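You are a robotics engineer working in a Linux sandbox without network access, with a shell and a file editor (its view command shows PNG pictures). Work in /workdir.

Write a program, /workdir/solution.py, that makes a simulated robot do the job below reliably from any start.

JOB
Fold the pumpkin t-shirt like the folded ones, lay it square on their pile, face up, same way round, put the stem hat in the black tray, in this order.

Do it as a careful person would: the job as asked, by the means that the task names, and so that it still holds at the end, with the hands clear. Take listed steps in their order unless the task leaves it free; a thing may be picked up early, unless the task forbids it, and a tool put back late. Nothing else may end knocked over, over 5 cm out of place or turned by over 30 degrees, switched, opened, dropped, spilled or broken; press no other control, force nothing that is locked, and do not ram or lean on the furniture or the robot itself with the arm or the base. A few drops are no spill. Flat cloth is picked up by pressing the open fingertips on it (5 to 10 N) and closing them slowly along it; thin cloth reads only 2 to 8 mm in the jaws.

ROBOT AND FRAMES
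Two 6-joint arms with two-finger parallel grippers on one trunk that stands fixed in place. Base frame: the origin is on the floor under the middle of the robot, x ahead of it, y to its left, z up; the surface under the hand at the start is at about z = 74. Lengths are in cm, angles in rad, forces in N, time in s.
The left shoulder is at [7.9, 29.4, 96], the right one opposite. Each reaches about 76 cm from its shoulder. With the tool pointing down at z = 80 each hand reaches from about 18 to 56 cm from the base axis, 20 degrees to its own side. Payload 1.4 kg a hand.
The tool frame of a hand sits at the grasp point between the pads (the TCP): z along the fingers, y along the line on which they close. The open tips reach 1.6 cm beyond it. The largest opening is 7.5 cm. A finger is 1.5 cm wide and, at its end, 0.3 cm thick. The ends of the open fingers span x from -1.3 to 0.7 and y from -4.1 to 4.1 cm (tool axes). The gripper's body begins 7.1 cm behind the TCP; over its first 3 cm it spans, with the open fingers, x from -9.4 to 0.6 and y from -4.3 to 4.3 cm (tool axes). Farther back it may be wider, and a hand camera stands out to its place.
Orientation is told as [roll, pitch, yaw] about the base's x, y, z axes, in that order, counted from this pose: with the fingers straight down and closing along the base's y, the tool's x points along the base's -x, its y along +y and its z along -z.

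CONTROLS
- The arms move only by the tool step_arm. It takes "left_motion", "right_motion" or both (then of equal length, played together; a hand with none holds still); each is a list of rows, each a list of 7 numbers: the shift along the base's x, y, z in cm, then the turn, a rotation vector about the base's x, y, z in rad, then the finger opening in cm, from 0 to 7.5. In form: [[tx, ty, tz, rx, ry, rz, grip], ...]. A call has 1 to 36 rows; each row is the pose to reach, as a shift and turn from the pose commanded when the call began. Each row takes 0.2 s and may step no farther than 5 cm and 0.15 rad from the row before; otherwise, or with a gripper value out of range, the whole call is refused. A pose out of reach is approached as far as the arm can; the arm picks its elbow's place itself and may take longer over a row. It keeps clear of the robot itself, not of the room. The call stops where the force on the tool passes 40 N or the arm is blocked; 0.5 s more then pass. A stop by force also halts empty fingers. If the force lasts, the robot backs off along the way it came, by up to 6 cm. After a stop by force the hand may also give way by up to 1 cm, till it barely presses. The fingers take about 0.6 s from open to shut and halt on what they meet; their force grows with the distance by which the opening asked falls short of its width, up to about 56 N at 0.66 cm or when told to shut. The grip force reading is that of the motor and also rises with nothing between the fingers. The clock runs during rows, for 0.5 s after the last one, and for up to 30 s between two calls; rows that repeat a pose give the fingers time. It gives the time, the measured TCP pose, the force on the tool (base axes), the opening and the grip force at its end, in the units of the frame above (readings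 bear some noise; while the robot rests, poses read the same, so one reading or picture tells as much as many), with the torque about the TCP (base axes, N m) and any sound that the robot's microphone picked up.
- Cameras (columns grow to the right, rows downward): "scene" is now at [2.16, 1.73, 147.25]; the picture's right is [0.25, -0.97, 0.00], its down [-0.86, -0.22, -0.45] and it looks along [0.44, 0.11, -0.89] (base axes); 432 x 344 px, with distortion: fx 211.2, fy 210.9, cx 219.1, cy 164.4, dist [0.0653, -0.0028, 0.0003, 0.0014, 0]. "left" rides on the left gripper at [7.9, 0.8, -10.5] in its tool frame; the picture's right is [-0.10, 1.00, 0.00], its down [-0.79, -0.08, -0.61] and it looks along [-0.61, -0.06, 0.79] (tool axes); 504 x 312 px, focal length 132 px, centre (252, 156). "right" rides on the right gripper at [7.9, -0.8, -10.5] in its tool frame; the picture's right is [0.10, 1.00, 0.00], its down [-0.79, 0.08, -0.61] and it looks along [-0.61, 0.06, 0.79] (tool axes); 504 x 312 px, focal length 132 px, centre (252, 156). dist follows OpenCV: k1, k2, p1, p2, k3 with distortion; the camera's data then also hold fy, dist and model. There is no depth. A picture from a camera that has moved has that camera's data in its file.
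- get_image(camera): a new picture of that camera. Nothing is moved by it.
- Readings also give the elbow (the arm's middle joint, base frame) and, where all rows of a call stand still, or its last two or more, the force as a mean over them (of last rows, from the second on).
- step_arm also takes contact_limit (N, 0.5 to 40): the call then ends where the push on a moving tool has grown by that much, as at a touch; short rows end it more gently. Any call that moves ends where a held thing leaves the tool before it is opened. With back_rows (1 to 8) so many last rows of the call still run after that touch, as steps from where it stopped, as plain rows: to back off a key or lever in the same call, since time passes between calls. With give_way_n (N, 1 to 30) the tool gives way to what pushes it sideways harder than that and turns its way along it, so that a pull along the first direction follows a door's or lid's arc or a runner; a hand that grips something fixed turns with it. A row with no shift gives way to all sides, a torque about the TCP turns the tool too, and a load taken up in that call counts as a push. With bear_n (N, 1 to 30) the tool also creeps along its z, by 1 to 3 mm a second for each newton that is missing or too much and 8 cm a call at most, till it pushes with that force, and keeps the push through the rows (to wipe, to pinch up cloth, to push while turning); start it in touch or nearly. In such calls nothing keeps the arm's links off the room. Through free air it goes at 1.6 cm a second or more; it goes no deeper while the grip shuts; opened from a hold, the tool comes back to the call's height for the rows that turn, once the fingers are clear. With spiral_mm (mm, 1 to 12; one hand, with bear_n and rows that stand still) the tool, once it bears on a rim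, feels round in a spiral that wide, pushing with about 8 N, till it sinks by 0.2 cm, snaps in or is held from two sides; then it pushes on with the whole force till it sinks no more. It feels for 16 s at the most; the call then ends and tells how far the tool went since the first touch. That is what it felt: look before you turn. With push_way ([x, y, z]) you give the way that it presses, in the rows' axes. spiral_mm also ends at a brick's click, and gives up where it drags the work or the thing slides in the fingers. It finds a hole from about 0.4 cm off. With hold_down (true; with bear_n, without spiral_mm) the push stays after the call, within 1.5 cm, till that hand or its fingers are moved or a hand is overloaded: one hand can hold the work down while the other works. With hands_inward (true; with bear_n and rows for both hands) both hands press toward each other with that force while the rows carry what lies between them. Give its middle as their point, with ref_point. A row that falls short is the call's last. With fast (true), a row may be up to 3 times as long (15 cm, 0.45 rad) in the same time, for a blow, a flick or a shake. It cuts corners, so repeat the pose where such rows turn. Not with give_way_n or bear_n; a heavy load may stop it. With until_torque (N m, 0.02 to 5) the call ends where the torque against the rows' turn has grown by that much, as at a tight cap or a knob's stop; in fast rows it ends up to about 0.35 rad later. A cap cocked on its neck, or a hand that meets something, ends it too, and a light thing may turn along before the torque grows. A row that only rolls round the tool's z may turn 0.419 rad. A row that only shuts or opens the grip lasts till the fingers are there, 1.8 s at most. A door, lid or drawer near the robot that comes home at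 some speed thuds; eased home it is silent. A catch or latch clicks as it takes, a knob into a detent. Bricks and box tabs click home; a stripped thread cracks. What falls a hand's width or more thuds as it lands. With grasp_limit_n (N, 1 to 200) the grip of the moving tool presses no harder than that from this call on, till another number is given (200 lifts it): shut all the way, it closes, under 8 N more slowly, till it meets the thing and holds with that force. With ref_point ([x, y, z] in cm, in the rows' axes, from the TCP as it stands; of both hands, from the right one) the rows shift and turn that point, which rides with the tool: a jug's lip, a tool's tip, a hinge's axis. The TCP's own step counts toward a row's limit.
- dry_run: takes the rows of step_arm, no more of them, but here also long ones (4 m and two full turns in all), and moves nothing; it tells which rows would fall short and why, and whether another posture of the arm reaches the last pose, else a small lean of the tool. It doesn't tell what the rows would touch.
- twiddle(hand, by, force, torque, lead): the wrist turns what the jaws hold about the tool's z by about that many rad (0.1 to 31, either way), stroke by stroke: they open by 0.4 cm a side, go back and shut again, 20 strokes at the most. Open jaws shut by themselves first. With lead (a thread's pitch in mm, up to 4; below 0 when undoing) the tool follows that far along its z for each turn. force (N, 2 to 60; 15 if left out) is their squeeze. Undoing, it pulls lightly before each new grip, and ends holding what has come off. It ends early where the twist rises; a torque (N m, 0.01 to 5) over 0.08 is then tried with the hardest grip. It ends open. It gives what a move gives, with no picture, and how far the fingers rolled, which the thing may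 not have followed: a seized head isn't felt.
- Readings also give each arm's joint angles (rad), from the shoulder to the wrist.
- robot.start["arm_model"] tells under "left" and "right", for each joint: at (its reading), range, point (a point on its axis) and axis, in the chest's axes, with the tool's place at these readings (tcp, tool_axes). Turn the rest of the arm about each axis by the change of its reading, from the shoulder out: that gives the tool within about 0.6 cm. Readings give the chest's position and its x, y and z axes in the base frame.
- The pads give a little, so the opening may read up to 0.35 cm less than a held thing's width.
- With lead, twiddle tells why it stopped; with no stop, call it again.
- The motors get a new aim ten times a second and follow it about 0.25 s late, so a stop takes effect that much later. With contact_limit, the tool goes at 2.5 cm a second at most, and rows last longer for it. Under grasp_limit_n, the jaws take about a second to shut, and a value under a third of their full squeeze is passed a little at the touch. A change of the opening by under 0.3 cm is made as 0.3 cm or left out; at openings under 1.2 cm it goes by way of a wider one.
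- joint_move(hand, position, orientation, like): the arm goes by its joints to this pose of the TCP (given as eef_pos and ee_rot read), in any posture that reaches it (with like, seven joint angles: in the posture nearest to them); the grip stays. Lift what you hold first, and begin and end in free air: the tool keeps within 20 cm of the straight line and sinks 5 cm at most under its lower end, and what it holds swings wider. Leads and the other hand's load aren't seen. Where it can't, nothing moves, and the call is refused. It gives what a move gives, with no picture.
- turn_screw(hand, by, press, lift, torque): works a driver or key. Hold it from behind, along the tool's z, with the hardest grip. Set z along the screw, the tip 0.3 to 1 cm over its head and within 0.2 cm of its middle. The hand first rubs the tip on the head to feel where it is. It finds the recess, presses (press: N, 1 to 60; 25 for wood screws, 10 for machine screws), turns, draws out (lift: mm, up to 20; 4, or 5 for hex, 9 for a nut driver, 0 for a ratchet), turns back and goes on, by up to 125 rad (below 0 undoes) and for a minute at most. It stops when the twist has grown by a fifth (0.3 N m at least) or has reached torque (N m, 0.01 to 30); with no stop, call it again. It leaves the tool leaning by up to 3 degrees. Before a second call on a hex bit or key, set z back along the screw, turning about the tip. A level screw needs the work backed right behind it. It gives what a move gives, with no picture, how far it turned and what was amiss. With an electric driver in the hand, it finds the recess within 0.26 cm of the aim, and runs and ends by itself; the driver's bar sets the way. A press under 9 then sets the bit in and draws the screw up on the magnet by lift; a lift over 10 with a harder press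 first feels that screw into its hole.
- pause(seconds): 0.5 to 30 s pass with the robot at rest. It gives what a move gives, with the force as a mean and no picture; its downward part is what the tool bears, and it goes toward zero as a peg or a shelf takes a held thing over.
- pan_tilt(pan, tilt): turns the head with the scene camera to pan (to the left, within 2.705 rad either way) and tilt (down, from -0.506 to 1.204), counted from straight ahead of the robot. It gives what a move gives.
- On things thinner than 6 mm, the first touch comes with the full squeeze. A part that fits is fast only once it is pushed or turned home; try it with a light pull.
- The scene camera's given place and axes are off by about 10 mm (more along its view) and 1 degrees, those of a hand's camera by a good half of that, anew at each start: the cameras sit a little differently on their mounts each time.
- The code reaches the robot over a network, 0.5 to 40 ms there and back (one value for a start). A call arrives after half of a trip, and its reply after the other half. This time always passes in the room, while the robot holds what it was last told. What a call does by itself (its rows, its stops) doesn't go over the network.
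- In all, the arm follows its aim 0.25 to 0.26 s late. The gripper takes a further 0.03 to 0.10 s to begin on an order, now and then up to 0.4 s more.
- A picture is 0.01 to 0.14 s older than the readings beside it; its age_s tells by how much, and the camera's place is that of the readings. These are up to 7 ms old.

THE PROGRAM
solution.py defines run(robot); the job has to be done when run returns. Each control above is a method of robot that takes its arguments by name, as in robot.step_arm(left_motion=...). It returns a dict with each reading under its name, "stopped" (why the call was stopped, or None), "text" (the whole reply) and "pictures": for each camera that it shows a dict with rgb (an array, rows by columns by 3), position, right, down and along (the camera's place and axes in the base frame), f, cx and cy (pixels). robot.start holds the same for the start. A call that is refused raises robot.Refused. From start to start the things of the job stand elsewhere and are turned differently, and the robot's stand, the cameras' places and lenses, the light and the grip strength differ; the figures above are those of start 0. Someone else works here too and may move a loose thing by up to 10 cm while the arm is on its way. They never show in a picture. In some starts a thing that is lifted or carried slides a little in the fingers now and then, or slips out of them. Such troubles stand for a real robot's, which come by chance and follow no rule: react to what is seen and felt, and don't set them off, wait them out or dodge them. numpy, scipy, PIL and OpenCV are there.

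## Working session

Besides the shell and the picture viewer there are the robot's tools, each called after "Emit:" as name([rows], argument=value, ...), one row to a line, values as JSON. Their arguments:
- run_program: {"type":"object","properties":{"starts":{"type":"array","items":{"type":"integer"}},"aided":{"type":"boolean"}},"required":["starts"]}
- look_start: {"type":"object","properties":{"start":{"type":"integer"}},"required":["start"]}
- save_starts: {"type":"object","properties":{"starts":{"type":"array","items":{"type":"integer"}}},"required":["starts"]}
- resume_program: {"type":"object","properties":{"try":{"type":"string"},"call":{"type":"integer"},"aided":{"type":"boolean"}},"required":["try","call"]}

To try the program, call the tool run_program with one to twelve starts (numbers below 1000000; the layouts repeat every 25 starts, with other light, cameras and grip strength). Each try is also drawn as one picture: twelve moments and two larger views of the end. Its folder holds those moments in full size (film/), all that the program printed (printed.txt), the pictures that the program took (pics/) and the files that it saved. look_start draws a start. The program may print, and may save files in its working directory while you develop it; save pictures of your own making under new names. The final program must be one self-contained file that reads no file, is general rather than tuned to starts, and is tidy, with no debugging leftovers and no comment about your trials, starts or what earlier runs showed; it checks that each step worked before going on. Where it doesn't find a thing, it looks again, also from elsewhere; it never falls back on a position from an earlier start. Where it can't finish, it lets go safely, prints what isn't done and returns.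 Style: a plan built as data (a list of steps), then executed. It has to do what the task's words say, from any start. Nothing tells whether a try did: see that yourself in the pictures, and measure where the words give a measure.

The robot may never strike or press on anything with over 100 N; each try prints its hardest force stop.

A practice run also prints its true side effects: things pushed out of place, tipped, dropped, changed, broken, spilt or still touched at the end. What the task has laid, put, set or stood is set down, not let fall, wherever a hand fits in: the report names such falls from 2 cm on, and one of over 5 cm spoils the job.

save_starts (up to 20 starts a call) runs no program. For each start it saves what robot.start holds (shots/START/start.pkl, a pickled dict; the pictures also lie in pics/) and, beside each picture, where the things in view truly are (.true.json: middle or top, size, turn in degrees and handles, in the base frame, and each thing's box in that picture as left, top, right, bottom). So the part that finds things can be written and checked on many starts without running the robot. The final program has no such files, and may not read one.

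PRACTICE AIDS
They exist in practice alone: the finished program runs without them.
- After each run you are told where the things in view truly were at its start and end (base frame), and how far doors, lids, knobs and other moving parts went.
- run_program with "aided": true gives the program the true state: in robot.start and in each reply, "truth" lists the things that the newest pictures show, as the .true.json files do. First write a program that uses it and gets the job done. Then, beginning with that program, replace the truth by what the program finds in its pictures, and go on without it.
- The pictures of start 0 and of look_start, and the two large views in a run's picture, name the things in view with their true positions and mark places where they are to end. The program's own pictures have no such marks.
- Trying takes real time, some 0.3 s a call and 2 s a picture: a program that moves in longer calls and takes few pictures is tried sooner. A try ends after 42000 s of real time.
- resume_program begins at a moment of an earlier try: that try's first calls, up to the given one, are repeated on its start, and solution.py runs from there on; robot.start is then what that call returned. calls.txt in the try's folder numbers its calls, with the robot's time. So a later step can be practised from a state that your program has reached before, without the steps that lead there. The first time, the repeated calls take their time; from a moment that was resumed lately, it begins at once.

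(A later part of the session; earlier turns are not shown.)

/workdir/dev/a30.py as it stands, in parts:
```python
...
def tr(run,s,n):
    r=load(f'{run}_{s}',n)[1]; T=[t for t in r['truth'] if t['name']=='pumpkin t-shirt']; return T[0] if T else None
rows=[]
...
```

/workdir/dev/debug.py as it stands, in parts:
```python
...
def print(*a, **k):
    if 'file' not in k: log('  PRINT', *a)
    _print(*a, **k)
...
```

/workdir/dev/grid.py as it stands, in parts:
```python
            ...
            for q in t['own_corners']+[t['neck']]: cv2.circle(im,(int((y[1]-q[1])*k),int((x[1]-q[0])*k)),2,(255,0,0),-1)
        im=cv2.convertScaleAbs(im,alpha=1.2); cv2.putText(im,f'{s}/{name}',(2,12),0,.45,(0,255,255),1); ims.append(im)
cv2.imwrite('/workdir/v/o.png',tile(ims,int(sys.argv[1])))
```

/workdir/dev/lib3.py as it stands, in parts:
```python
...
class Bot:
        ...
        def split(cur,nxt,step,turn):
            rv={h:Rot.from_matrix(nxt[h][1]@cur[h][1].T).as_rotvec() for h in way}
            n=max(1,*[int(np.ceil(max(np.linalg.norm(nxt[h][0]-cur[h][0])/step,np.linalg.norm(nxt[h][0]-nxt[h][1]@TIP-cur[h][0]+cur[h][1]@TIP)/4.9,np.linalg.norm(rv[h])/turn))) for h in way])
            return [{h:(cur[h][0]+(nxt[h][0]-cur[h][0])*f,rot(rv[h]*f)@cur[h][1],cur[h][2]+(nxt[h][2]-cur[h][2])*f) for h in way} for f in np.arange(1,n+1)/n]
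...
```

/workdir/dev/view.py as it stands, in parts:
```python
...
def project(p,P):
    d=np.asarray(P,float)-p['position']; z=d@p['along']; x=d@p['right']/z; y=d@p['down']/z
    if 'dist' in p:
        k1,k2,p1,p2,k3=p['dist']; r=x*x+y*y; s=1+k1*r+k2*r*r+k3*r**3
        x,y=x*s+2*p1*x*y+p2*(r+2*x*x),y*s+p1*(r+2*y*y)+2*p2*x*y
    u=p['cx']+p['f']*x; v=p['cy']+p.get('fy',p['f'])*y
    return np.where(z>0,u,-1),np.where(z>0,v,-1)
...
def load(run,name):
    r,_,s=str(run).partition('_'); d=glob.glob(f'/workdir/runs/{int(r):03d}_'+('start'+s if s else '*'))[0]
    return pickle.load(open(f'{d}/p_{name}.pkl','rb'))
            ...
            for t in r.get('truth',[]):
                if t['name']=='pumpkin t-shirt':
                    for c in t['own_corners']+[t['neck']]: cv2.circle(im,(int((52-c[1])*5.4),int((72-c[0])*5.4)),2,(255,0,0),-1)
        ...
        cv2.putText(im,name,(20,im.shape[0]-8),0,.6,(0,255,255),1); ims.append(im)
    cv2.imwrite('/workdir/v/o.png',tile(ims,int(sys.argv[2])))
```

```bash
cd /workdir/dev; cat ../runs/034_start38/log.txt | cut -c1-210 | sed -n 1,175p
```

```text
  > variant (7.2, 7.9, 8.5) 1
== 0 find the shirt and the pile (call 0) bias [0. 0.]
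1 [4] park l[24.1 49.8 97.6][0 -16 45] F[1 0 -1] o3.9/0 r[23.9 -44.9 97.7][-3 -15 -29] F[0 0 0] o3.91/0 
3 pic 0s0 [[24.2, -1.6, 74.2], [24.2, 28.6, 74.3], [54.8, 36.5, 74.3], [54.8, -9.5, 74.3]] [62.7, 13.5, 74.2] 74.8
4 pic 0s1 [[24.2, -1.6, 74.2], [24.2, 28.6, 74.3], [54.8, 36.5, 74.3], [54.8, -9.5, 74.3]] [62.7, 13.5, 74.2] 74.8
  > after: True shirt [23.28 13.25] -0.8 out [29.89 23.43] [ 29.06 -23.34]
== 1 check the hand cameras (call 4) bias [0. 0.]
5 [9] come l[34.1 22.1 80.7][0 0 0] F[0 0 1] o5.5/0 r[34.2 4.2 81.1][1 0 1] F[-3 -2 0] o5.52/0 
6 pic 1l0 [[24.2, -1.6, 74.2], [24.2, 28.6, 74.3], [54.8, 36.5, 74.3], [54.8, -9.5, 74.3]] [62.7, 13.5, 74.2] 74.8
  > mount_error None
7 pic 1r0 [[24.2, -1.6, 74.2], [24.2, 28.6, 74.3], [54.8, 36.5, 74.3], [54.8, -9.5, 74.3]] [62.7, 13.5, 74.2] 74.8
  > mount_error [-0.78  0.12  0.85]
  > after: True shirt [23.28 13.25] -0.8 out [29.89 23.43] [ 29.06 -23.34]
== 2 fold the left side in (call 7) bias [0. 0.]
8 [11] rise l[34.2 22. 85.3][0 1 0] F[-2 1 -1] o5.5/0 r[34. 3.9 84.9][0 1 0] F[-2 -2 0] o5.52/0 
9 [14] park l[24.1 49.8 97.4][0 -17 45] F[0 -1 -1] o3.9/0 r[24. -44.8 97.4][-3 -15 -29] F[0 0 0] o3.96/0 
10 pic 2s0 [[24.2, -1.6, 74.2], [24.2, 28.6, 74.3], [54.8, 36.5, 74.3], [54.8, -9.5, 74.3]] [62.7, 13.5, 74.2] 74.8
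11 [17] come l[53.5 34.7 83.1][-3 -4 0] F[-1 -1 0] o5.48/0 
12 pic 2l0 [[24.2, -1.6, 74.2], [24.2, 28.6, 74.3], [54.8, 36.5, 74.3], [54.8, -9.5, 74.3]] [62.7, 13.5, 74.2] 74.8
  > match [-0.1  1.3] q0.97 at [52.98 36.58]
13 [18] land_on_edges l[53. 36.1 78.5][-3 -4 -1] F[-2 0 0] o5.48/0 
14 pic 2l1 [[24.2, -1.6, 74.2], [24.2, 28.6, 74.3], [54.8, 36.5, 74.3], [54.8, -9.5, 74.3]] [62.7, 13.5, 74.2] 74.8
  > match [-0.3  0.3] q0.98 at [52.68 36.88]
15 [19] land_on_edges l[52.6 36.4 75.9][-3 -4 -1] F[0 0 0] o3.68/0 
16 [21] press l[52.6 36.4 74.2][-3 -4 -1] F[-1 0 3] o3.68/0 
17 pic 2l2 [[24.2, -1.6, 74.2], [24.2, 28.6, 74.3], [54.8, 36.5, 74.3], [54.8, -9.5, 74.3]] [62.7, 13.5, 74.2] 74.8
  > match [0.4 0. ] q0.96 at [53.08 36.88]
18 [23] pinch_up l[52.7 35.4 74.2][-2 -4 0] F[2 1 6] o0.22/57 
19 [24] lift l[52.3 35.3 75.8][-3 -2 0] F[3 -1 -1] o0.22/57 
20 [28] swing l[53.3 15.5 78.6][-3 -7 -1] F[1 0 1] o0.22/57 
21 pic 2s1 [[24.8, -1.2, 74.2], [24.0, 22.0, 75.0], [55.4, 15.7, 78.7], [55.5, -8.4, 74.2]] [62.5, 14.9, 74.2] 79.4
  > hem_width 25.58
22 [29] fold_side l[53.9 14.3 78.3][-2 -7 -1] F[-3 0 0] o0.22/57 
23 pic 2s2 [[24.8, -1.2, 74.2], [24.3, 21.4, 74.7], [56.0, 14.4, 78.4], [55.5, -8.4, 74.2]] [62.6, 14.9, 74.2] 79.1
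  > hem_width 24.44
24 pic 2l3 [[24.8, -1.2, 74.2], [24.3, 21.4, 74.7], [56.0, 14.4, 78.4], [55.5, -8.4, 74.2]] [62.6, 14.9, 74.2] 79.1
25 [31] release l[53.1 11. 83. ][-3 -10 0] F[1 0 0] o2.54/0 
26 pic 2l4 [[24.8, -1.2, 74.2], [24.3, 21.5, 74.7], [54.4, 11.4, 75.3], [55.5, -8.4, 74.2]] [62.6, 14.9, 74.2] 76.4
27 [32] rise l[53.2 11.1 85.4][-4 -11 0] F[-3 1 -1] o2.54/0 
28 [35] park l[24.1 49.9 97.7][0 -16 45] F[0 0 0] o3.95/0 
29 pic 2s3 [[24.8, -1.2, 74.2], [24.3, 21.5, 74.7], [54.4, 11.4, 75.3], [55.5, -8.4, 74.2]] [62.6, 14.9, 74.2] 76.4
  > after: True shirt [23.31 14.08] -0.2 out [11.16  9.45] [ 29.76 -23.49]
== 3 draw the right sleeve within easy reach (call 29) bias [0.  1.6]
30 pic 3s0 [[24.8, -1.2, 74.2], [24.3, 21.5, 74.7], [54.4, 11.4, 75.3], [55.5, -8.4, 74.2]] [62.6, 14.9, 74.2] 76.4
  > room_before_hem 4.4921875
  > overreach [6.14 2.92]
31 [38] come l[28.4 14.8 80.7][0 14 0] F[-2 2 0] o4.45/0 
32 [39] drag l[28.5 14.6 76.2][0 13 0] F[0 -1 1] o4.45/0 
33 [41] press l[28.6 14.6 74.5][0 13 0] F[0 0 5] o4.45/0 
34 [43] drag l[24.5 14.3 74.5][-1 12 0] F[2 0 9] o4.45/0 
35 [44] lift l[24. 14.8 77.7][1 15 0] F[0 0 -1] o4.45/0 
36 [45] drag l[25.1 14.6 82.6][0 14 0] F[0 0 -1] o4.45/0 
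37 [46] rise l[25.3 14.6 85.4][0 14 0] F[-1 0 -1] o4.45/0 
38 [49] park l[24.2 50. 97.3][0 -16 45] F[0 0 0] o3.95/0 
39 pic 3s1 [[21.1, -1.5, 74.2], [20.2, 21.1, 74.7], [50.6, 11.5, 75.3], [52.1, -8.0, 74.2]] [58.8, 15.2, 74.2] 76.5
  > after: True shirt [19.22 13.71] 1.0 out [1.44 9.52] [ 30.89 -23.23]
== 4 fold the right side in (call 39) bias [0.  1.6]
40 pic 4s0 [[21.1, -1.5, 74.2], [20.2, 21.1, 74.7], [50.6, 11.5, 75.3], [52.1, -8.0, 74.2]] [58.8, 15.2, 74.2] 76.5
  > overreach [3.16 0.18]
41 [53] come r[49.2 -6.5 82.9][3 -6 1] F[-4 -2 0] o5.52/0 
42 pic 4r0 [[21.1, -1.5, 74.2], [20.2, 21.1, 74.7], [50.6, 11.5, 75.3], [52.1, -8.0, 74.2]] [58.8, 15.2, 74.2] 76.5
  > match [ 1.1 -0.8] q0.97 at [50.27 -7.49]
43 [54] land_on_edges r[50.3 -6.7 78.5][3 -6 1] F[-4 -1 1] o5.52/0 
44 pic 4r1 [[21.1, -1.5, 74.2], [20.2, 21.1, 74.7], [50.6, 11.5, 75.3], [52.1, -8.0, 74.2]] [58.8, 15.2, 74.2] 76.5
  > match [-0.3 -0.4] q0.99 at [49.97 -7.89]
45 [55] land_on_edges r[49.7 -7.3 75.4][3 -6 1] F[2 2 0] o3.72/0 
46 [57] press r[50.1 -7.2 74.4][4 -7 1] F[2 1 4] o3.72/0 
47 pic 4r2 [[21.1, -1.5, 74.2], [20.2, 21.1, 74.7], [50.6, 11.5, 75.3], [52.0, -8.1, 74.2]] [58.8, 15.2, 74.2] 76.5
  > match [0.4 0. ] q0.97 at [50.37 -7.89]
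48 [60] pinch_up r[50.2 -5.8 74.3][3 -7 1] F[-2 -2 5] o0.41/8 
49 [61] lift r[50.1 -5.6 76.7][3 -6 1] F[-1 -1 0] o0.41/8 
50 [64] swing r[50.1 14. 79.5][26 -24 -4] F[0 0 0] o0.4/8 
51 pic 4s1 [[21.5, 9.1, 74.7], [20.6, 20.9, 74.7], [50.6, 10.8, 75.1], [51.2, 12.7, 80.3]] [58.9, 14.3, 74.2] 80.3
  > hem_width 17.84
52 pic 4r3 [[21.5, 9.1, 74.7], [20.6, 20.9, 74.7], [50.6, 10.8, 75.1], [51.2, 12.7, 80.3]] [58.9, 14.3, 74.2] 80.3
53 [66] release r[48.2 15.7 83.2][27 -25 -6] F[3 2 -1] o2.51/0 
54 pic 4r4 [[21.5, 9.1, 74.7], [20.6, 20.9, 74.7], [50.6, 10.8, 75.1], [51.0, 17.0, 76.8]] [58.9, 14.3, 74.2] 76.9
55 [67] rise r[48.1 15.7 84.9][27 -25 -5] F[1 0 -1] o2.51/0 
56 [72] park r[23.9 -44.8 98.1][-3 -15 -29] F[0 0 -1] o4.01/0 
57 pic 4s2 [[21.5, 9.1, 74.7], [20.6, 20.9, 74.7], [50.6, 10.8, 75.1], [51.0, 17.0, 76.8]] [58.9, 14.3, 74.2] 76.9
  > after: True shirt [19.08 14.17] -1.1 out [37.    9.27] [34.1  -9.28]
== 5 pull the hem clear of the robot (call 57) bias [0.  1.6]
58 [75] come l[54.1 15.4 80.6][0 -25 -1] F[-3 0 -1] o4.51/0 
59 [76] drag l[54.7 14.9 76.3][0 -25 -1] F[-1 -1 2] o4.51/0 
60 [78] press l[55. 14.9 74.4][-1 -26 -1] F[-2 1 3] o4.51/0 
61 [80] drag l[62.2 14.2 74.4][-1 -28 -1] F[-2 0 5] o4.51/0 
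62 [82] lift l[61.4 14.4 77. ][0 -24 -1] F[-1 -1 -1] o4.51/0 
63 [82] drag l[60.5 14.5 82.5][0 -26 -1] F[4 -1 0] o4.51/0 
64 [83] rise l[60.2 14.6 85.4][0 -25 -1] F[-2 0 -1] o4.51/0 
65 [86] park l[23.8 50.2 98. ][0 -16 45] F[-1 0 0] o4.01/0 
66 pic 5s0 [[28.4, 8.1, 74.7], [27.5, 19.9, 74.7], [57.7, 9.9, 75.0], [58.8, 16.4, 76.3]] [66.0, 13.3, 74.2] 76.4
  > after: True shirt [26.6  13.13] -1.1 out [28.23  9.17] [32.08 -9.26]
== 6 turn the hem corners in (call 66) bias [0.  1.6]
  > after: True shirt [26.6  13.13] -1.1 out [28.23  9.17] [32.08 -9.26]
== 7 fold the hem up to the collar (call 66) bias [0.  1.6]
67 pic 7s0 [[28.4, 8.1, 74.7], [27.5, 19.9, 74.7], [57.7, 9.9, 75.0], [58.8, 16.4, 76.3]] [66.0, 13.3, 74.2] 76.4
68 [92] come l[27.1 21.5 82.7][10 -32 -96] F[0 0 -1] o5.51/0 r[26.8 9.3 82.9][-10 -33 94] F[0 -1 0] o5.51/0 
69 pic 7l0 [[28.4, 8.1, 74.7], [27.5, 19.9, 74.7], [57.7, 9.9, 75.0], [58.8, 16.4, 76.3]] [66.0, 13.3, 74.2] 76.4
  > match [ 0.6 -2.2] q1.00 at [27.33 19.01]
70 pic 7r0 [[28.4, 8.1, 74.7], [27.5, 19.9, 74.7], [57.7, 9.9, 75.0], [58.8, 16.4, 76.3]] [66.0, 13.3, 74.2] 76.4
  > match [ 0.6 -0.8] q0.99 at [27.1   8.77]
71 [93] land_on_edges l[28. 18.9 78.3][11 -33 -97] F[1 0 1] o5.51/0 r[27.9 7.8 78.7][-11 -33 94] F[1 0 1] o5.51/0 
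72 pic 7l1 [[28.4, 8.1, 74.7], [27.5, 19.9, 74.7], [57.7, 9.9, 75.0], [58.8, 16.4, 76.3]] [66.0, 13.3, 74.2] 76.4
  > match [0.1 0. ] q0.99 at [27.43 19.01]
73 pic 7r1 [[28.4, 8.1, 74.7], [27.5, 19.9, 74.7], [57.7, 9.9, 75.0], [58.8, 16.4, 76.3]] [66.0, 13.3, 74.2] 76.4
  > match [0.4 1.3] q0.99 at [27.48  8.67]
74 [94] land_on_edges l[27.9 18.9 76. ][11 -33 -97] F[0 1 0] o3.82/0 r[27.8 7.4 76.3][-11 -33 95] F[0 -1 1] o3.82/0 
75 [96] press l[28.2 18.8 74.6][12 -33 -97] F[-1 3 10] o3.82/0 r[27.9 7.6 75.3][-11 -33 95] F[-2 -3 6] o3.82/0 
76 pic 7l2 [[28.5, 8.1, 74.6], [27.8, 19.4, 74.7], [57.7, 9.9, 75.0], [58.7, 16.4, 76.3]] [66.0, 13.3, 74.2] 76.3
  > match [0.  0.1] q0.98 at [27.43 19.11]
77 pic 7r2 [[28.5, 8.1, 74.6], [27.8, 19.4, 74.7], [57.7, 9.9, 75.0], [58.7, 16.4, 76.3]] [66.0, 13.3, 74.2] 76.3
  > match [-0.1  0.6] q0.95 at [27.35  7.97]
78 [99] pinch_up l[30.1 18.4 74.5][12 -34 -98] F[-3 0 8] o0.38/39 r[30.1 8.6 75.4][-12 -36 96] F[-2 -2 4] o0.36/39 
79 [100] lift l[29.7 18.7 76.1][9 -33 -96] F[-1 0 0] o0.38/39 r[29.7 7.9 76.1][-9 -32 94] F[0 1 -1] o0.36/39 
80 [101] missed_layers l[31.4 18.8 77.9][10 -33 -96] F[-1 0 -1] o0.38/39 r[31.4 8.1 78.2][-10 -32 94] F[0 0 -1] o0.36/39 
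81 pic 7l3 [[31.4, 8.3, 77.8], [31.3, 19.1, 78.9], [57.0, 9.6, 75.0], [58.1, 16.2, 76.3]] [65.3, 12.9, 74.2] 79.6
82 pic 7r3 [[31.4, 8.3, 77.8], [31.3, 19.1, 78.9], [57.0, 9.6, 75.0], [58.1, 16.2, 76.3]] [65.3, 12.9, 74.2] 79.6
83 [102] missed_layers l[30.5 19. 76.7][11 -33 -97] F[0 1 1] o0.38/39 r[30.4 8.4 77.4][-11 -33 95] F[1 1 0] o0.36/39 
  > missed_layers []
  > take_edge [12.84  5.92 -5.91]
84 [104] carry l[20.2 18.2 93.2][12 -34 -98] F[1 -1 -1] o0.38/39 r[20.5 6.3 93.3][-12 -34 96] F[-1 2 -1] o0.36/39 
85 pic 7l4 [[20.5, 6.8, 92.9], [19.8, 18.5, 94.3], [38.4, 10.1, 75.0], [39.2, 16.7, 76.3]] [46.6, 13.8, 74.2] 94.9
86 pic 7r4 [[20.5, 6.8, 92.9], [19.8, 18.5, 94.3], [38.4, 10.1, 75.0], [39.2, 16.7, 76.3]] [46.6, 13.8, 74.2] 94.9
87 [106] carry l[29.8 18.6 87.2][6 -34 -94] F[-2 -1 1] o0.38/39 r[29.5 6.6 88.3][-7 -35 93] F[-2 0 -1] o0.36/39 
88 pic 7l5 [[29.5, 7.1, 88.1], [29.5, 18.8, 88.2], [38.4, 10.1, 75.0], [39.2, 16.7, 76.3]] [46.6, 13.8, 74.2] 89.1
  > match [-1.   0.9] q0.98 at [44.64 20.68]
89 pic 7r5 [[29.5, 7.1, 88.1], [29.5, 18.8, 88.2], [38.4, 10.1, 75.0], [39.2, 16.7, 76.3]] [46.6, 13.8, 74.2] 89.1
  > match [0.  0.3] q0.99 at [45.53  7.07]
90 [108] carry l[35.6 19.2 79.8][0 -34 -92] F[0 -1 0] o0.38/39 r[36.4 7.4 80.2][-1 -35 90] F[-2 -1 1] o0.35/39 
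91 pic 7l6 [[36.3, 7.9, 80.1], [35.6, 19.5, 80.8], [38.4, 10.1, 75.0], [39.2, 16.7, 76.3]] [46.6, 13.8, 74.2] 81.5
  > match [0.2 0.2] q0.95 at [44.84 20.88]
92 pic 7r6 [[36.3, 7.9, 80.1], [35.6, 19.5, 80.8], [38.4, 10.1, 75.0], [39.2, 16.7, 76.3]] [46.6, 13.8, 74.2] 81.5
  > match [ 0.2 -0.5] q0.98 at [45.73  6.57]
  > centre -0.21
93 [109] carry l[39.1 19.2 76.8][0 -34 -91] F[-1 -2 0] o0.38/39 r[40. 7.4 77.2][-1 -35 90] F[-1 0 0] o0.36/39 
94 pic 7l7 [[39.9, 7.9, 77.0], [39.1, 19.4, 77.8], [39.3, 10.2, 74.5], [40.1, 16.8, 75.5]] [47.2, 13.9, 74.2] 78.4
95 [111] release l[40.9 21.7 81.2][-1 -33 -91] F[-1 0 0] o2.48/0 r[42.3 4.4 81.2][0 -33 89] F[1 0 0] o2.54/0 
96 pic 7l8 [[42.6, 8.1, 75.8], [42.3, 19.2, 76.6], [39.3, 10.1, 74.7], [40.1, 16.8, 75.6]] [47.2, 13.9, 74.2] 78.3
97 [112] let_fall l[38.6 27.7 84.6][0 -34 -91] F[1 0 0] o2.48/0 r[39.2 -1.4 84.4][0 -33 89] F[1 0 0] o2.54/0 
98 [113] rise l[38. 27.7 85.6][-1 -34 -90] F[0 0 -1] o2.48/0 r[38.7 -1.7 85. ][1 -32 88] F[0 0 0] o2.54/0 
99 [119] park l[23.9 50. 97.7][0 -17 45] F[0 0 -1] o3.98/0 r[24. -45.1 97.7][-3 -15 -29] F[0 0 -1] o4.04/0 
100 pic 7s1 [[42.6, 8.1, 75.8], [42.3, 19.2, 76.6], [39.3, 10.1, 74.7], [40.1, 16.8, 75.6]] [47.2, 13.9, 74.2] 78.3
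  > after: True shirt [26.6  13.13] -1.1 box [36.12 12.91] 0.0 [20.05 18.05  1.  ]
== 8 turn the folded shirt round (call 100) bias [ 0.7 -0.5]
101 [122] come l[36.6 12.5 81.8][-1 0 65] F[-2 1 0] o7.37/0 
102 [122] drag l[37.2 12.2 77.7][-1 0 65] F[0 1 0] o7.37/0 
103 [125] press l[37.2 12.2 74.9][-1 0 65] F[0 0 4] o7.37/0 
104 [131] drag l[41.8 9.6 74.4][0 2 -123] F[-2 0 10] o7.37/0 
105 [132] lift l[41.2 9.9 76.8][-1 0 -125] F[0 -1 0] o7.37/0 
106 [133] drag l[41.3 10. 81.8][-1 0 -125] F[-1 0 0] o7.37/0 
107 [136] turn_packet l[41.7 9.4 85.6][0 -1 -30] F[2 -1 1] o7.37/0 
108 [139] park l[23.9 49.8 96.7][0 -16 45] F[1 0 -1] o3.98/0 
109 pic 8s0 [[36.8, 13.6, 75.7], [36.7, 2.5, 76.2], [39.9, 11.4, 74.5], [39.0, 4.7, 75.5]] [32.1, 7.4, 74.2] 78.3
  > after: True shirt [26.6  13.13] -1.1 box [41.25  7.45] 0.0 [21.35 17.82  1.  ]
== 9 set it straight (call 109) bias [ 0.7 -0.5]
  > after: True shirt [26.6  13.13] -1.1 box [41.25  7.45] 0.0 [21.35 17.82  1.  ]
== 10 measure the pile (call 109) bias [ 0.7 -0.5]
110 pic 10s0 [[36.8, 13.6, 75.7], [36.7, 2.5, 76.2], [39.9, 11.4, 74.5], [39.0, 4.7, 75.5]] [32.1, 7.4, 74.2] 78.3
111 [144] come l[35.1 -14. 86.3][1 -33 -87] F[-2 3 0] o3.98/0 r[35.5 -30.4 85.6][0 -32 93] F[-1 1 1] o3.84/0 
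112 [145] carry l[37.1 -16.5 82.4][-9 -33 -82] F[-3 2 -1] o3.98/0 r[38.2 -28.7 81.6][9 -33 88] F[-2 1 0] o3.84/0 
113 pic 10l0 [[36.8, 13.6, 75.7], [36.7, 2.5, 76.2], [39.9, 11.4, 74.5], [39.0, 4.7, 75.5]] [32.1, 7.4, 74.2] 78.3
  > match [-0.2  0. ] q0.98 at [ 41.11 -14.45]
114 pic 10r0 [[36.8, 13.6, 75.7], [36.7, 2.5, 76.2], [39.9, 11.4, 74.5], [39.0, 4.7, 75.5]] [32.1, 7.4, 74.2] 78.3
  > match [0.  0.7] q0.95 at [ 42.1  -28.73]
115 [146] carry l[37.1 -15.8 81.6][-9 -32 -82] F[-1 1 0] o3.98/0 r[38.4 -28. 81.5][9 -33 89] F[1 0 0] o3.84/0 
116 pic 10l1 [[36.8, 13.6, 75.7], [36.7, 2.5, 76.2], [39.9, 11.4, 74.5], [39.0, 4.7, 75.5]] [32.1, 7.4, 74.2] 78.3
  > match [0. 0.] q0.98 at [ 41.11 -14.45]
117 pic 10r1 [[36.8, 13.6, 75.7], [36.7, 2.5, 76.2], [39.9, 11.4, 74.5], [39.0, 4.7, 75.5]] [32.1, 7.4, 74.2] 78.3
  > match [-0.1  0.1] q0.96 at [ 42.   -28.63]
118 [147] rise l[36.9 -15.5 86.7][-10 -31 -81] F[0 0 -1] o3.98/0 r[37.9 -28. 87.1][10 -33 88] F[0 0 0] o3.84/0 
  > after: True shirt [26.6  13.13] -1.1 box [41.25  7.45] 0.0 [21.35 17.82  1.  ]
== 11 take the folded shirt by its open end (call 118) bias [ 0.7 -0.5]
119 [149] come l[34.6 13.1 82.3][6 -32 -93] F[2 0 0] o5.5/0 r[34.3 1.9 82.3][-6 -33 94] F[-1 -1 1] o5.33/0 
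120 pic 11l0 [[36.8, 13.6, 75.7], [36.7, 2.5, 76.2], [39.9, 11.4, 74.5], [39.0, 4.7, 75.5]] [32.1, 7.4, 74.2] 78.3
  > match [0.  0.7] q0.99 at [31.07 13.45]
```

```bash
cd /workdir/dev; cat view.py; cat > b1.py <<'E'
# b1.py RUN starts [K]: strip's far half, packet, turned packet, laid shirt; all with the collar up
from view import *
run=sys.argv[1]; k=float(os.environ.get('K',9)); ims=[]
names=os.environ.get('N','7s0,7s1,10s0,S13').split(',')
for s in sys.argv[2].split(','):
    for name in names:
        try: p,r,_=load(f'{run}_{s}',name)
        except Exception: ims.append(np.zeros_like(ims[-1])); continue
        T=[t for t in r['truth'] if t['name']=='pumpkin t-shirt'][0]; n=np.array(T['neck']); c=np.array(T['centre'])
        strip=name=='7s0'
        if strip: c=n+(c-n)/np.linalg.norm((c-n)[:2])*18.5
        hx=21 if strip else 13; kk=k*13/hx
        x=(c[0]-hx,c[0]+hx); y=(c[1]-13,c[1]+13)
        z=79.8 if name.endswith('13') or name.startswith('13') else 75.
        X,Y=np.meshgrid(np.linspace(x[1],x[0],int(26*k)),np.linspace(y[1],y[0],int(26*kk)),indexing='ij')
        P=np.stack([X,Y,0*X+z],-1)
        import p1 as Q
        cc,rr=Q.project(p,P); im=cv2.remap(p['rgb'][...,::-1].copy(),cc.astype('f4'),rr.astype('f4'),cv2.INTER_CUBIC)
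        im=cv2.convertScaleAbs(im,alpha=235/np.percentile(im[...,2],90))
        if n[0]<c[0]: im=np.ascontiguousarray(im[::-1,::-1])
        cv2.putText(im,f'{s}/{name}',(2,12),0,.45,(0,255,255),1); ims.append(im)
rows=[np.hstack(ims[i:i+len(names)]) for i in range(0,len(ims),len(names))]
cols=int(os.environ.get('C',2))
while len(rows)%cols: rows.append(np.zeros_like(rows[0]))
cv2.imwrite('/workdir/v/o.png',np.vstack([np.hstack(rows[i:i+cols]) for i in range(0,len(rows),cols)]))
E
K=8.5 python3 b1.py 32 300,303,304,305,306,307,308,309,310,331,333,335
```

```text
import numpy as np, cv2, pickle, sys, glob, os
def project(p,P):
    d=np.asarray(P,float)-p['position']; z=d@p['along']; x=d@p['right']/z; y=d@p['down']/z
    if 'dist' in p:
        k1,k2,p1,p2,k3=p['dist']; r=x*x+y*y; s=1+k1*r+k2*r*r+k3*r**3
        x,y=x*s+2*p1*x*y+p2*(r+2*x*x),y*s+p1*(r+2*y*y)+2*p2*x*y
    u=p['cx']+p['f']*x; v=p['cy']+p.get('fy',p['f'])*y
    return np.where(z>0,u,-1),np.where(z>0,v,-1)
def top(p,z=74.3,x=(12,72),y=(-42,52),s=8,grid=True):
    X,Y=np.meshgrid(np.arange(x[1],x[0],-1/s),np.arange(y[1],y[0],-1/s),indexing='ij')
    u,v=project(p,np.stack([X,Y,np.full_like(X,z)],-1))
    im=cv2.remap(np.ascontiguousarray(p['rgb'][:,:,::-1]),u.astype('f4'),v.astype('f4'),cv2.INTER_CUBIC)
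    if grid:
        for a in range(int(np.ceil(x[0]/10))*10,x[1],10):
            cv2.putText(im,str(a),(0,int((x[1]-a)*s)+4),0,.4,(255,255,255),1)
            for b in range(int(np.ceil(y[0]/10))*10,y[1],10):
                cv2.drawMarker(im,(int((y[1]-b)*s),int((x[1]-a)*s)),(255,255,255),0,5)
                cv2.putText(im,str(b),(int((y[1]-b)*s)-8,10),0,.4,(255,255,255),1)
    return im
def tile(ims,n):
    h=max(i.shape[0] for i in ims); w=max(i.shape[1] for i in ims)
    ims=[cv2.copyMakeBorder(i,0,h-i.shape[0]+2,0,w-i.shape[1]+2,0) for i in ims]
    while len(ims)%n: ims.append(np.zeros_like(ims[0]))
    return np.vstack([np.hstack(ims[i:i+n]) for i in range(0,len(ims),n)])
def load(run,name):
    r,_,s=str(run).partition('_'); d=glob.glob(f'/workdir/runs/{int(r):03d}_'+('start'+s if s else '*'))[0]
    return pickle.load(open(f'{d}/p_{name}.pkl','rb'))
if __name__=='__main__':
    # view.py run cols name[:t] ...   (t: top view)
    run=sys.argv[1]; ims=[]
    for n in sys.argv[3:]:
        name,*o=n.split(':'); p,r,_=load(run,name)
        if o and o[0]=='t':
            im=top(p,z=float(o[1]) if len(o)>1 else 74.3,s=5.4)
            for t in r.get('truth',[]):
                if t['name']=='pumpkin t-shirt':
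                    for c in t['own_corners']+[t['neck']]: cv2.circle(im,(int((52-c[1])*5.4),int((72-c[0])*5.4)),2,(255,0,0),-1)
        elif o and o[0]=='z': im=cv2.resize(p['rgb'][60:216,126:378,::-1],None,fx=2,fy=2,interpolation=cv2.INTER_CUBIC)
        else: im=np.ascontiguousarray(p['rgb'][:,:,::-1])
        im=cv2.convertScaleAbs(im,alpha=1.25)
        cv2.putText(im,name,(20,im.shape[0]-8),0,.6,(0,255,255),1); ims.append(im)
    cv2.imwrite('/workdir/v/o.png',tile(ims,int(sys.argv[2])))
```

View /workdir/v/o.png

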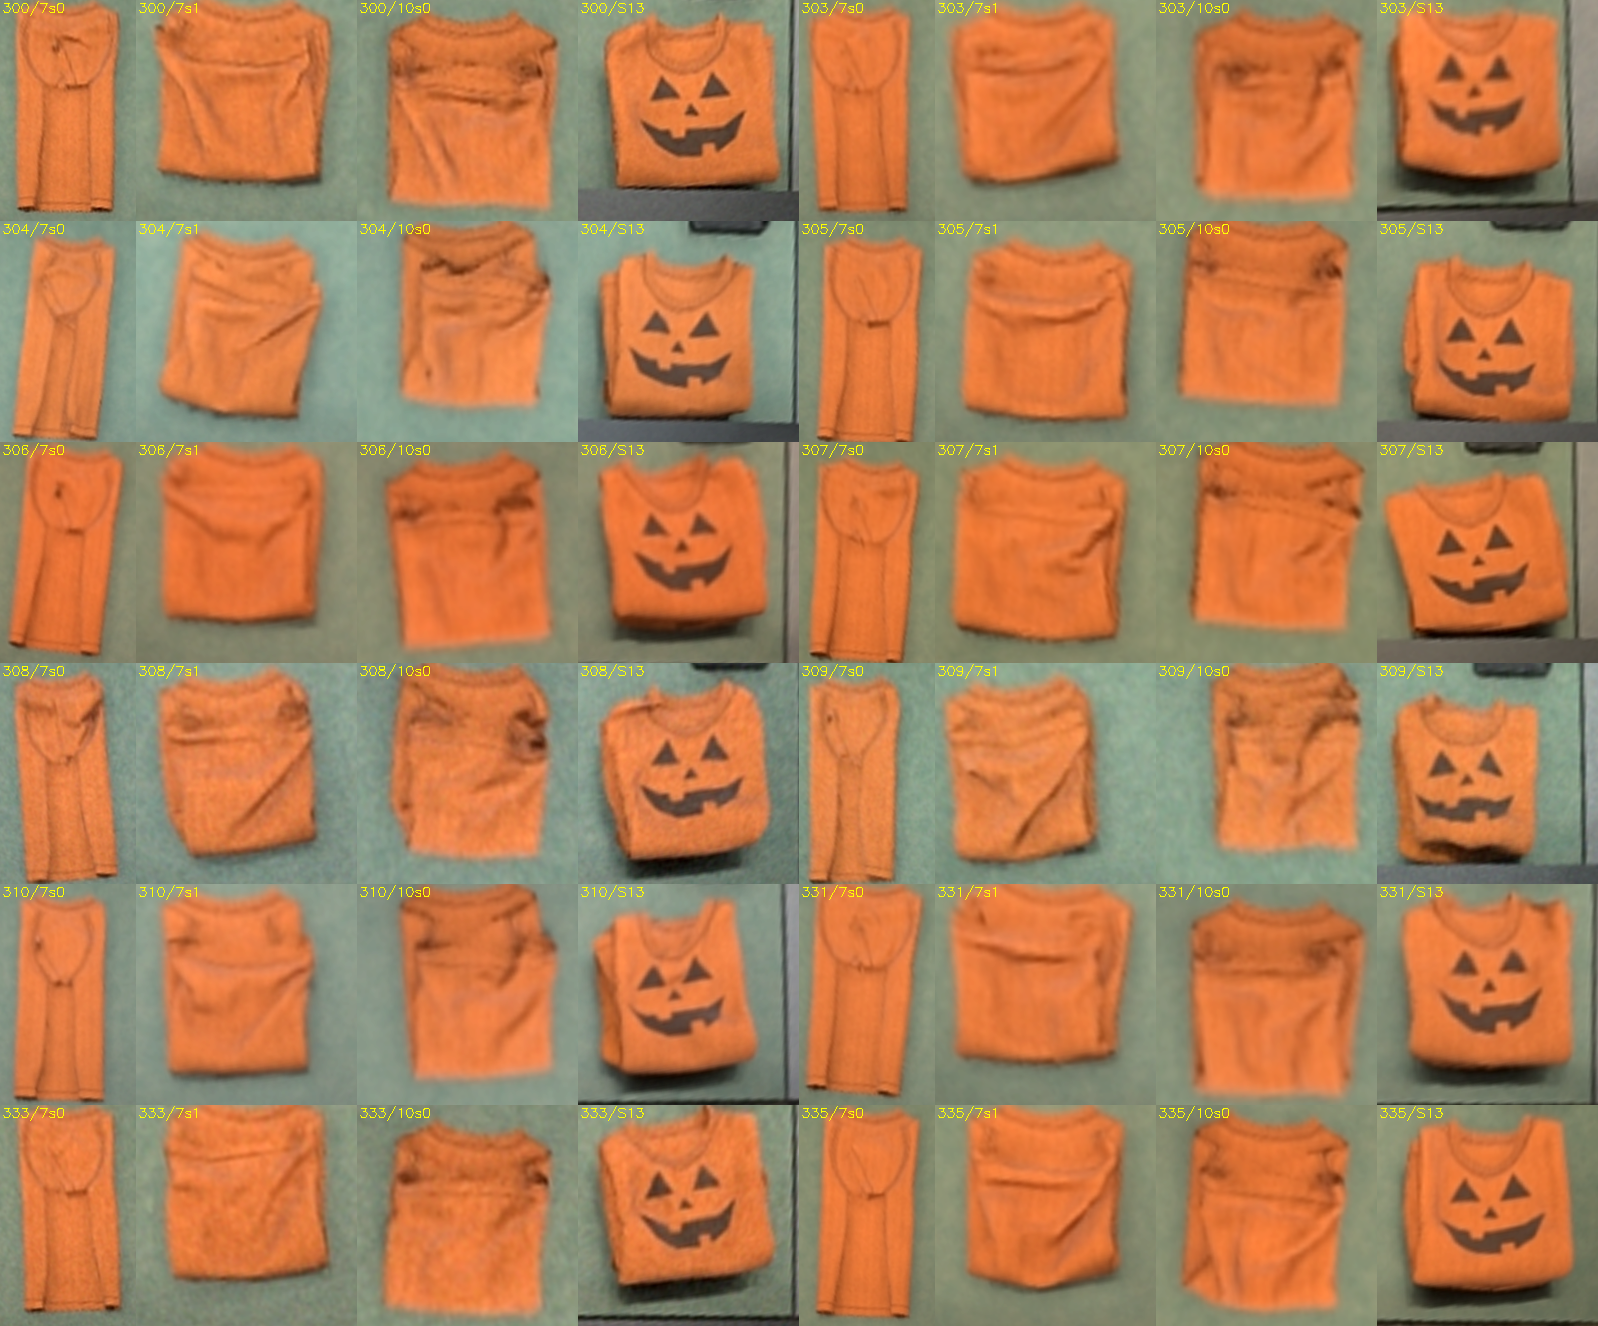

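```bash
cd /workdir/dev; K=8.5 python3 b1.py 34 37,38,39,40,41,42,43,44,45,46,47,48
```

```text
(no output)
```

View /workdir/v/o.png

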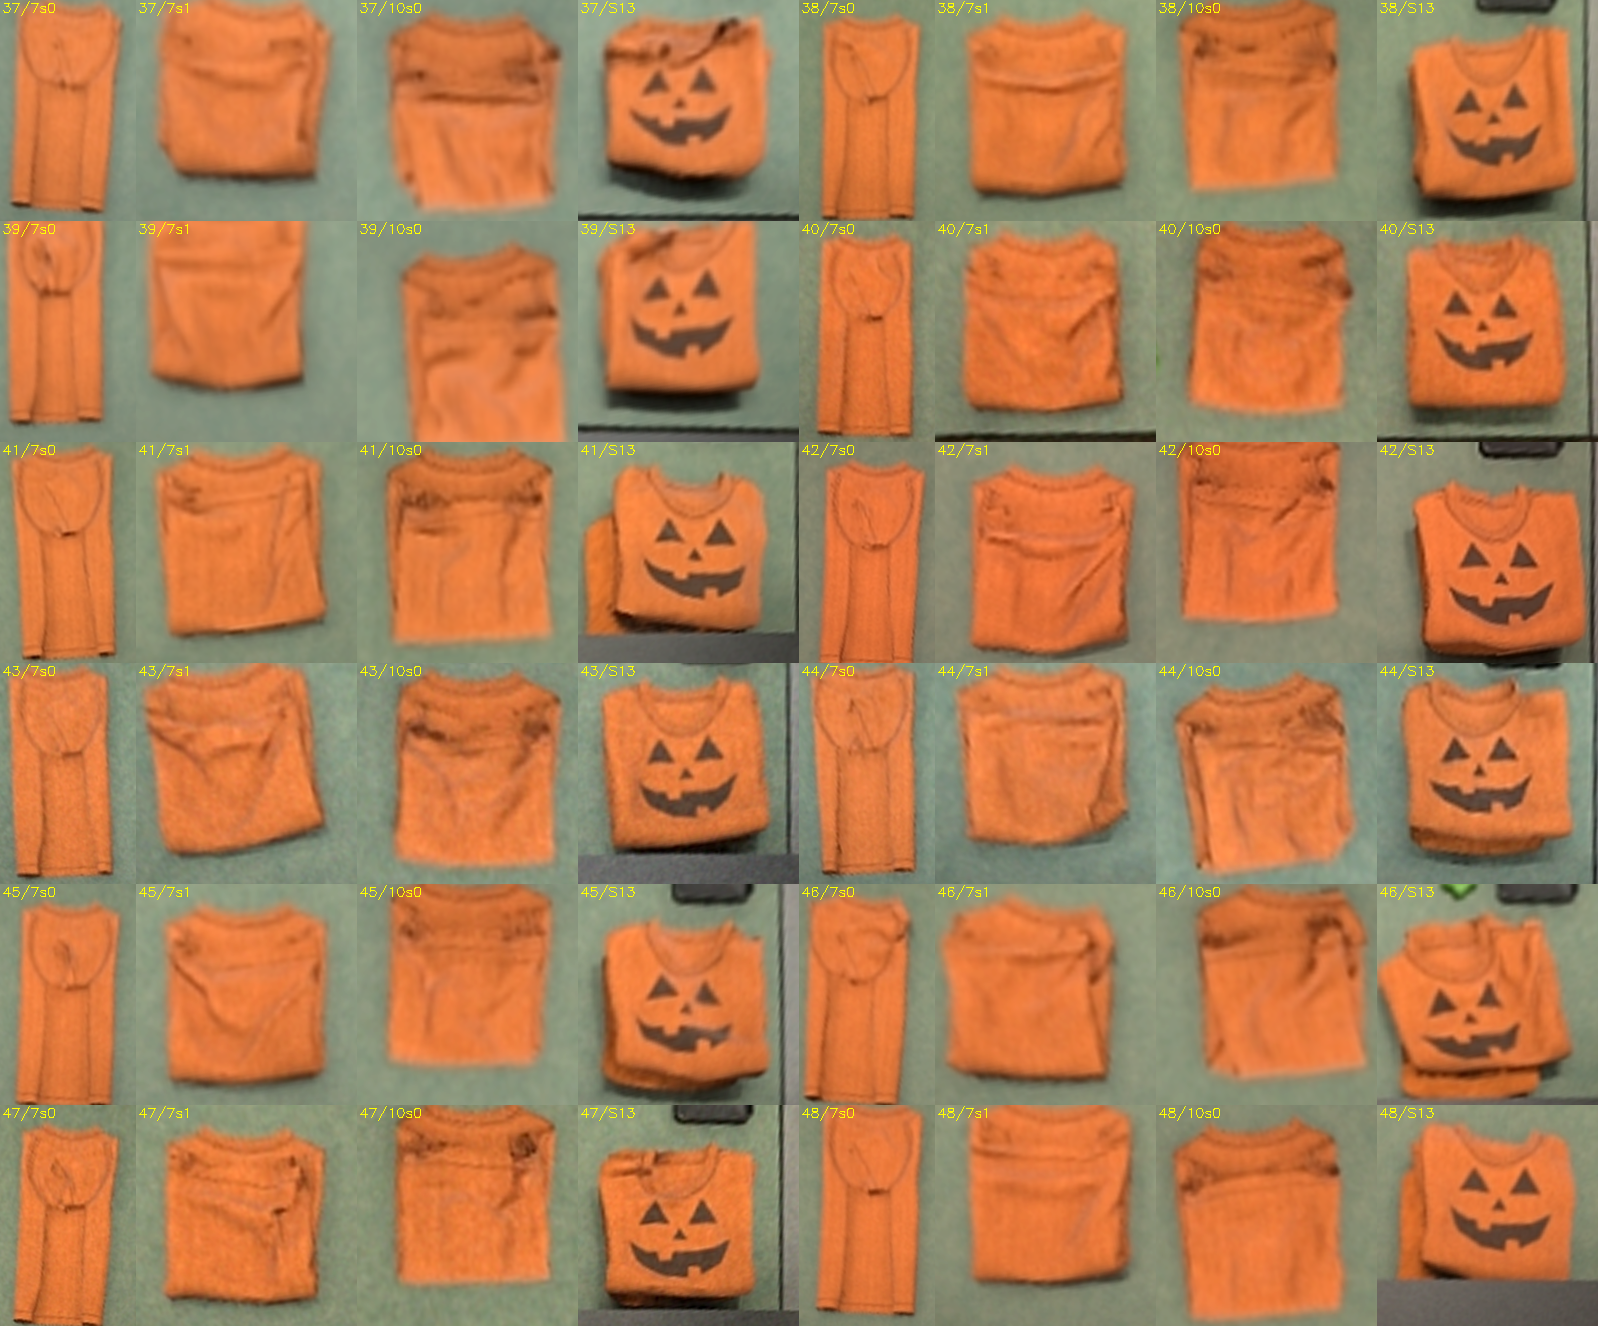

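```bash
cd /workdir/dev; cat a22.py; python3 - <<'E'
from view import *
p,r,_=load('34_46','7s0'); T=[t for t in r['truth'] if t['name']=='pumpkin t-shirt'][0]; print(T)
E
sed -n '/== 2 /,/== 5 /p' ../runs/034_start46/log.txt | grep -v -E "rise|park|match|pic [24][lr][012]" | cut -c1-170
```

```text
# a22.py RUN: sleeve tip relative to the nape: after the swing, before release, after release
from view import *
import re
num=lambda t:np.array([float(x) for x in re.findall(r'-?\d+\.?\d*',t)])
for run in sys.argv[1:]:
 for st in ((2,4) if int(run)>30 else (2,3)):
  for d in sorted(glob.glob(f'/workdir/runs/{int(run):03d}_start*')):
    s=d.split('start')[-1]; txt=open(d+'/log.txt').read()
    a=num(re.findall(r'pic 0s0 (.*)',txt)[0]); u=a[12:14]-(a[0:2]+a[3:5])/2; u/=np.linalg.norm(u); sd=1 if st==2 else -1; v=-sd*np.array([-u[1],u[0]])
    sec=txt[txt.index(f'== {st} '):txt.index(f'== {st+1} ')]
    if ' swing ' not in sec: continue
    P=[num(x) for x in re.findall(r'pic \d+\w\d+ (.*)',sec[sec.index(' swing '):])]; k=6 if st==2 else 9
    g=lambda p:'%5.1f,%4.1f,%4.1f'%((p[k:k+2]-p[12:14])@u+38.5,(p[k:k+2]-p[12:14])@v,p[k+2]-74)
    m=re.findall(r'pinch_up ([lr])\[(.*?)\]\[(.*?)\] F\[(.*?)\] o([\d.]+)',sec)[-1]
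    print(run,s,st,m[0],'o',m[4],'| swung',g(P[0]),'| held',g(P[-3]),'| lying',g(P[-1]),'| top %.1f'%(P[-1][15]-74),'nape dv %.1f'%((P[-1][12:14]-num(re.findall(r'pic \d+\w\d+ (.*)',sec)[0])[12:14])@v))
{'name': 'pumpkin t-shirt', 'centre': [46.6, 22.9, 74.7], 'corners': [[26.9, 32.7, 74.7], [25.6, 15.6, 74.7], [64.3, 15.0, 74.8], [63.6, 31.2, 74.6]], 'top_z': 77.1, 'own_corners': [[26.1, 18.8, 74.7], [27.2, 31.1, 74.6], [57.8, 20.6, 74.9], [57.5, 25.8, 75.8]], 'lies_open': 0.58, 'neck': [64.2, 20.3, 74.2]}
== 2 fold the left side in (call 7) bias [0. 0.]
10 pic 2s0 [[23.4, 5.7, 74.2], [23.6, 35.8, 74.3], [54.2, 43.5, 74.3], [53.9, -2.5, 74.3]] [62.0, 20.5, 74.2] 74.8
11 [17] come l[52.9 44.5 83.3][-3 -8 1] F[-4 -1 0] o5.47/0 
13 [18] land_on_edges l[54.6 45.1 78.2][-2 -9 1] F[2 0 1] o5.47/0 
15 [19] land_on_edges l[52.3 44.5 75.1][-3 -6 1] F[2 2 0] o3.67/0 
16 [21] press l[52.9 44.7 74.3][-3 -7 1] F[0 0 5] o3.67/0 
18 [24] pinch_up l[53. 43.6 74.3][-2 -8 1] F[0 1 6] o0.16/59 
19 [24] lift l[52.9 43.5 76.9][-3 -6 1] F[-2 -1 0] o0.16/59 
20 [28] swing l[53.8 23.7 77.9][-1 -7 0] F[1 0 1] o0.16/59 
21 pic 2s1 [[23.7, 5.8, 74.2], [23.5, 30.5, 75.7], [55.1, 24.1, 77.4], [54.2, -1.9, 74.2]] [61.9, 21.2, 74.2] 77.9
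  > hem_width 27.02
22 [30] fold_side l[55.2 21.6 77.6][-1 -6 0] F[1 0 0] o0.16/59 
23 pic 2s2 [[23.7, 5.9, 74.2], [23.9, 28.9, 74.7], [56.4, 22.2, 77.0], [54.2, -1.9, 74.2]] [61.9, 21.2, 74.2] 77.6
  > hem_width 25.21
24 [31] fold_side l[55.7 20.8 77.5][-1 -8 0] F[-3 1 0] o0.16/59 
25 pic 2s3 [[23.7, 6.0, 74.2], [24.4, 28.6, 74.8], [57.0, 21.5, 77.0], [54.2, -1.9, 74.2]] [61.9, 21.2, 74.2] 77.5
  > hem_width 24.01
26 pic 2l3 [[23.7, 6.0, 74.2], [24.4, 28.6, 74.8], [57.0, 21.5, 77.0], [54.2, -1.9, 74.2]] [61.9, 21.2, 74.2] 77.5
27 [33] release l[55. 17.5 81.9][-1 -9 0] F[-2 1 -1] o2.46/0 
28 pic 2l4 [[23.7, 6.0, 74.2], [24.2, 28.7, 74.6], [55.8, 20.7, 75.1], [54.2, -1.9, 74.2]] [61.9, 21.2, 74.2] 76.5
31 pic 2s4 [[23.7, 6.0, 74.2], [24.2, 28.7, 74.6], [55.8, 20.7, 75.1], [54.2, -1.9, 74.2]] [61.9, 21.2, 74.2] 76.5
  > after: True shirt [22.79 22.8 ] 1.5 out [35.26 10.76] [ 30.06 -24.37]
== 3 draw the right sleeve within easy reach (call 31) bias [0.4 0. ]
32 pic 3s0 [[23.7, 6.0, 74.2], [24.2, 28.7, 74.6], [55.8, 20.7, 75.1], [54.2, -1.9, 74.2]] [61.9, 21.2, 74.2] 76.5
  > room_before_hem 4.79296875
  > overreach [2.   8.64]
33 [40] come l[28.3 22.2 80.2][0 15 1] F[-1 0 0] o4.46/0 
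34 [40] drag l[28.4 21.8 76.3][0 15 1] F[-1 0 1] o4.46/0 
35 [42] press l[28.4 21.7 74. ][0 15 1] F[1 0 3] o4.46/0 
36 [44] drag l[23. 21.8 73.9][1 16 2] F[3 0 8] o4.46/0 
37 [46] lift l[22.9 22. 77. ][1 16 2] F[1 0 -1] o4.46/0 
38 [46] drag l[23.7 21.9 81.8][1 16 2] F[-1 0 -1] o4.46/0 
41 pic 3s1 [[18.9, 5.9, 74.2], [18.7, 28.6, 74.6], [50.3, 21.4, 75.1], [49.8, -1.0, 74.2]] [56.9, 22.1, 74.2] 76.6
  > after: True shirt [17.67 22.65] 3.9 out [35.61 10.2 ] [ 29.47 -24.71]
== 4 fold the right side in (call 41) bias [0.4 0. ]
42 pic 4s0 [[18.9, 5.9, 74.2], [18.7, 28.6, 74.6], [50.3, 21.4, 75.1], [49.8, -1.0, 74.2]] [56.9, 22.1, 74.2] 76.6
  > overreach [-2.23  6.18]
43 [54] come l[49. 2.5 82.9][1 -14 3] F[-3 3 0] o5.51/0 
45 [54] land_on_edges l[49.2 -1.4 78.6][-1 -16 4] F[-2 2 0] o5.51/0 
47 [55] land_on_edges l[48.7 -1.8 76.5][0 -15 4] F[0 0 1] o3.71/0 
48 [58] press l[48.7 -1.8 74.8][0 -15 4] F[1 -1 5] o3.71/0 
50 [60] pinch_up l[48.8 -1. 74.8][-1 -16 4] F[2 -2 6] o0.27/59 
51 [61] lift l[48.6 -0.8 77.5][1 -14 3] F[-2 1 -1] o0.27/59 
52 [64] swing l[48.8 19.3 78.6][0 -13 4] F[1 0 1] o0.27/59 
53 pic 4s1 [[18.7, 14.5, 74.7], [19.3, 28.2, 74.6], [50.4, 20.2, 75.1], [49.4, 19.8, 79.3]] [56.8, 20.4, 74.2] 80.0
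  > hem_width 19.57
54 [66] fold_side l[49.2 20.6 78.1][0 -12 4] F[-3 0 0] o0.27/59 
55 pic 4s2 [[18.7, 14.5, 74.7], [19.3, 28.2, 74.6], [50.4, 20.2, 75.1], [49.9, 21.0, 78.7]] [56.8, 20.4, 74.2] 79.5
  > hem_width 19.45
56 [67] fold_side l[50. 21.8 78.1][0 -12 4] F[-2 1 0] o0.27/59 
57 pic 4s3 [[19.2, 15.7, 74.8], [19.3, 28.2, 74.6], [50.4, 20.2, 75.0], [50.7, 22.2, 78.8]] [56.8, 20.4, 74.2] 79.6
  > hem_width 18.03
58 pic 4l3 [[19.2, 15.7, 74.8], [19.3, 28.2, 74.6], [50.4, 20.2, 75.0], [50.7, 22.2, 78.8]] [56.8, 20.4, 74.2] 79.6
59 [69] release l[48.8 25.4 83. ][0 -11 4] F[-1 0 -1] o2.46/0 
60 pic 4l4 [[19.2, 15.7, 74.7], [19.3, 28.2, 74.6], [50.4, 20.2, 74.9], [49.8, 25.3, 75.9]] [56.8, 20.4, 74.2] 77.0
63 pic 4s4 [[19.2, 15.7, 74.7], [19.3, 28.2, 74.6], [50.4, 20.2, 74.9], [49.8, 25.3, 75.9]] [56.8, 20.4, 74.2] 77.0
  > after: True shirt [17.53 22.93] 1.8 out [35.29  9.71] [15.42 -9.68]
== 5 pull the hem clear of the robot (call 63) bias [0.4 0. ]
```

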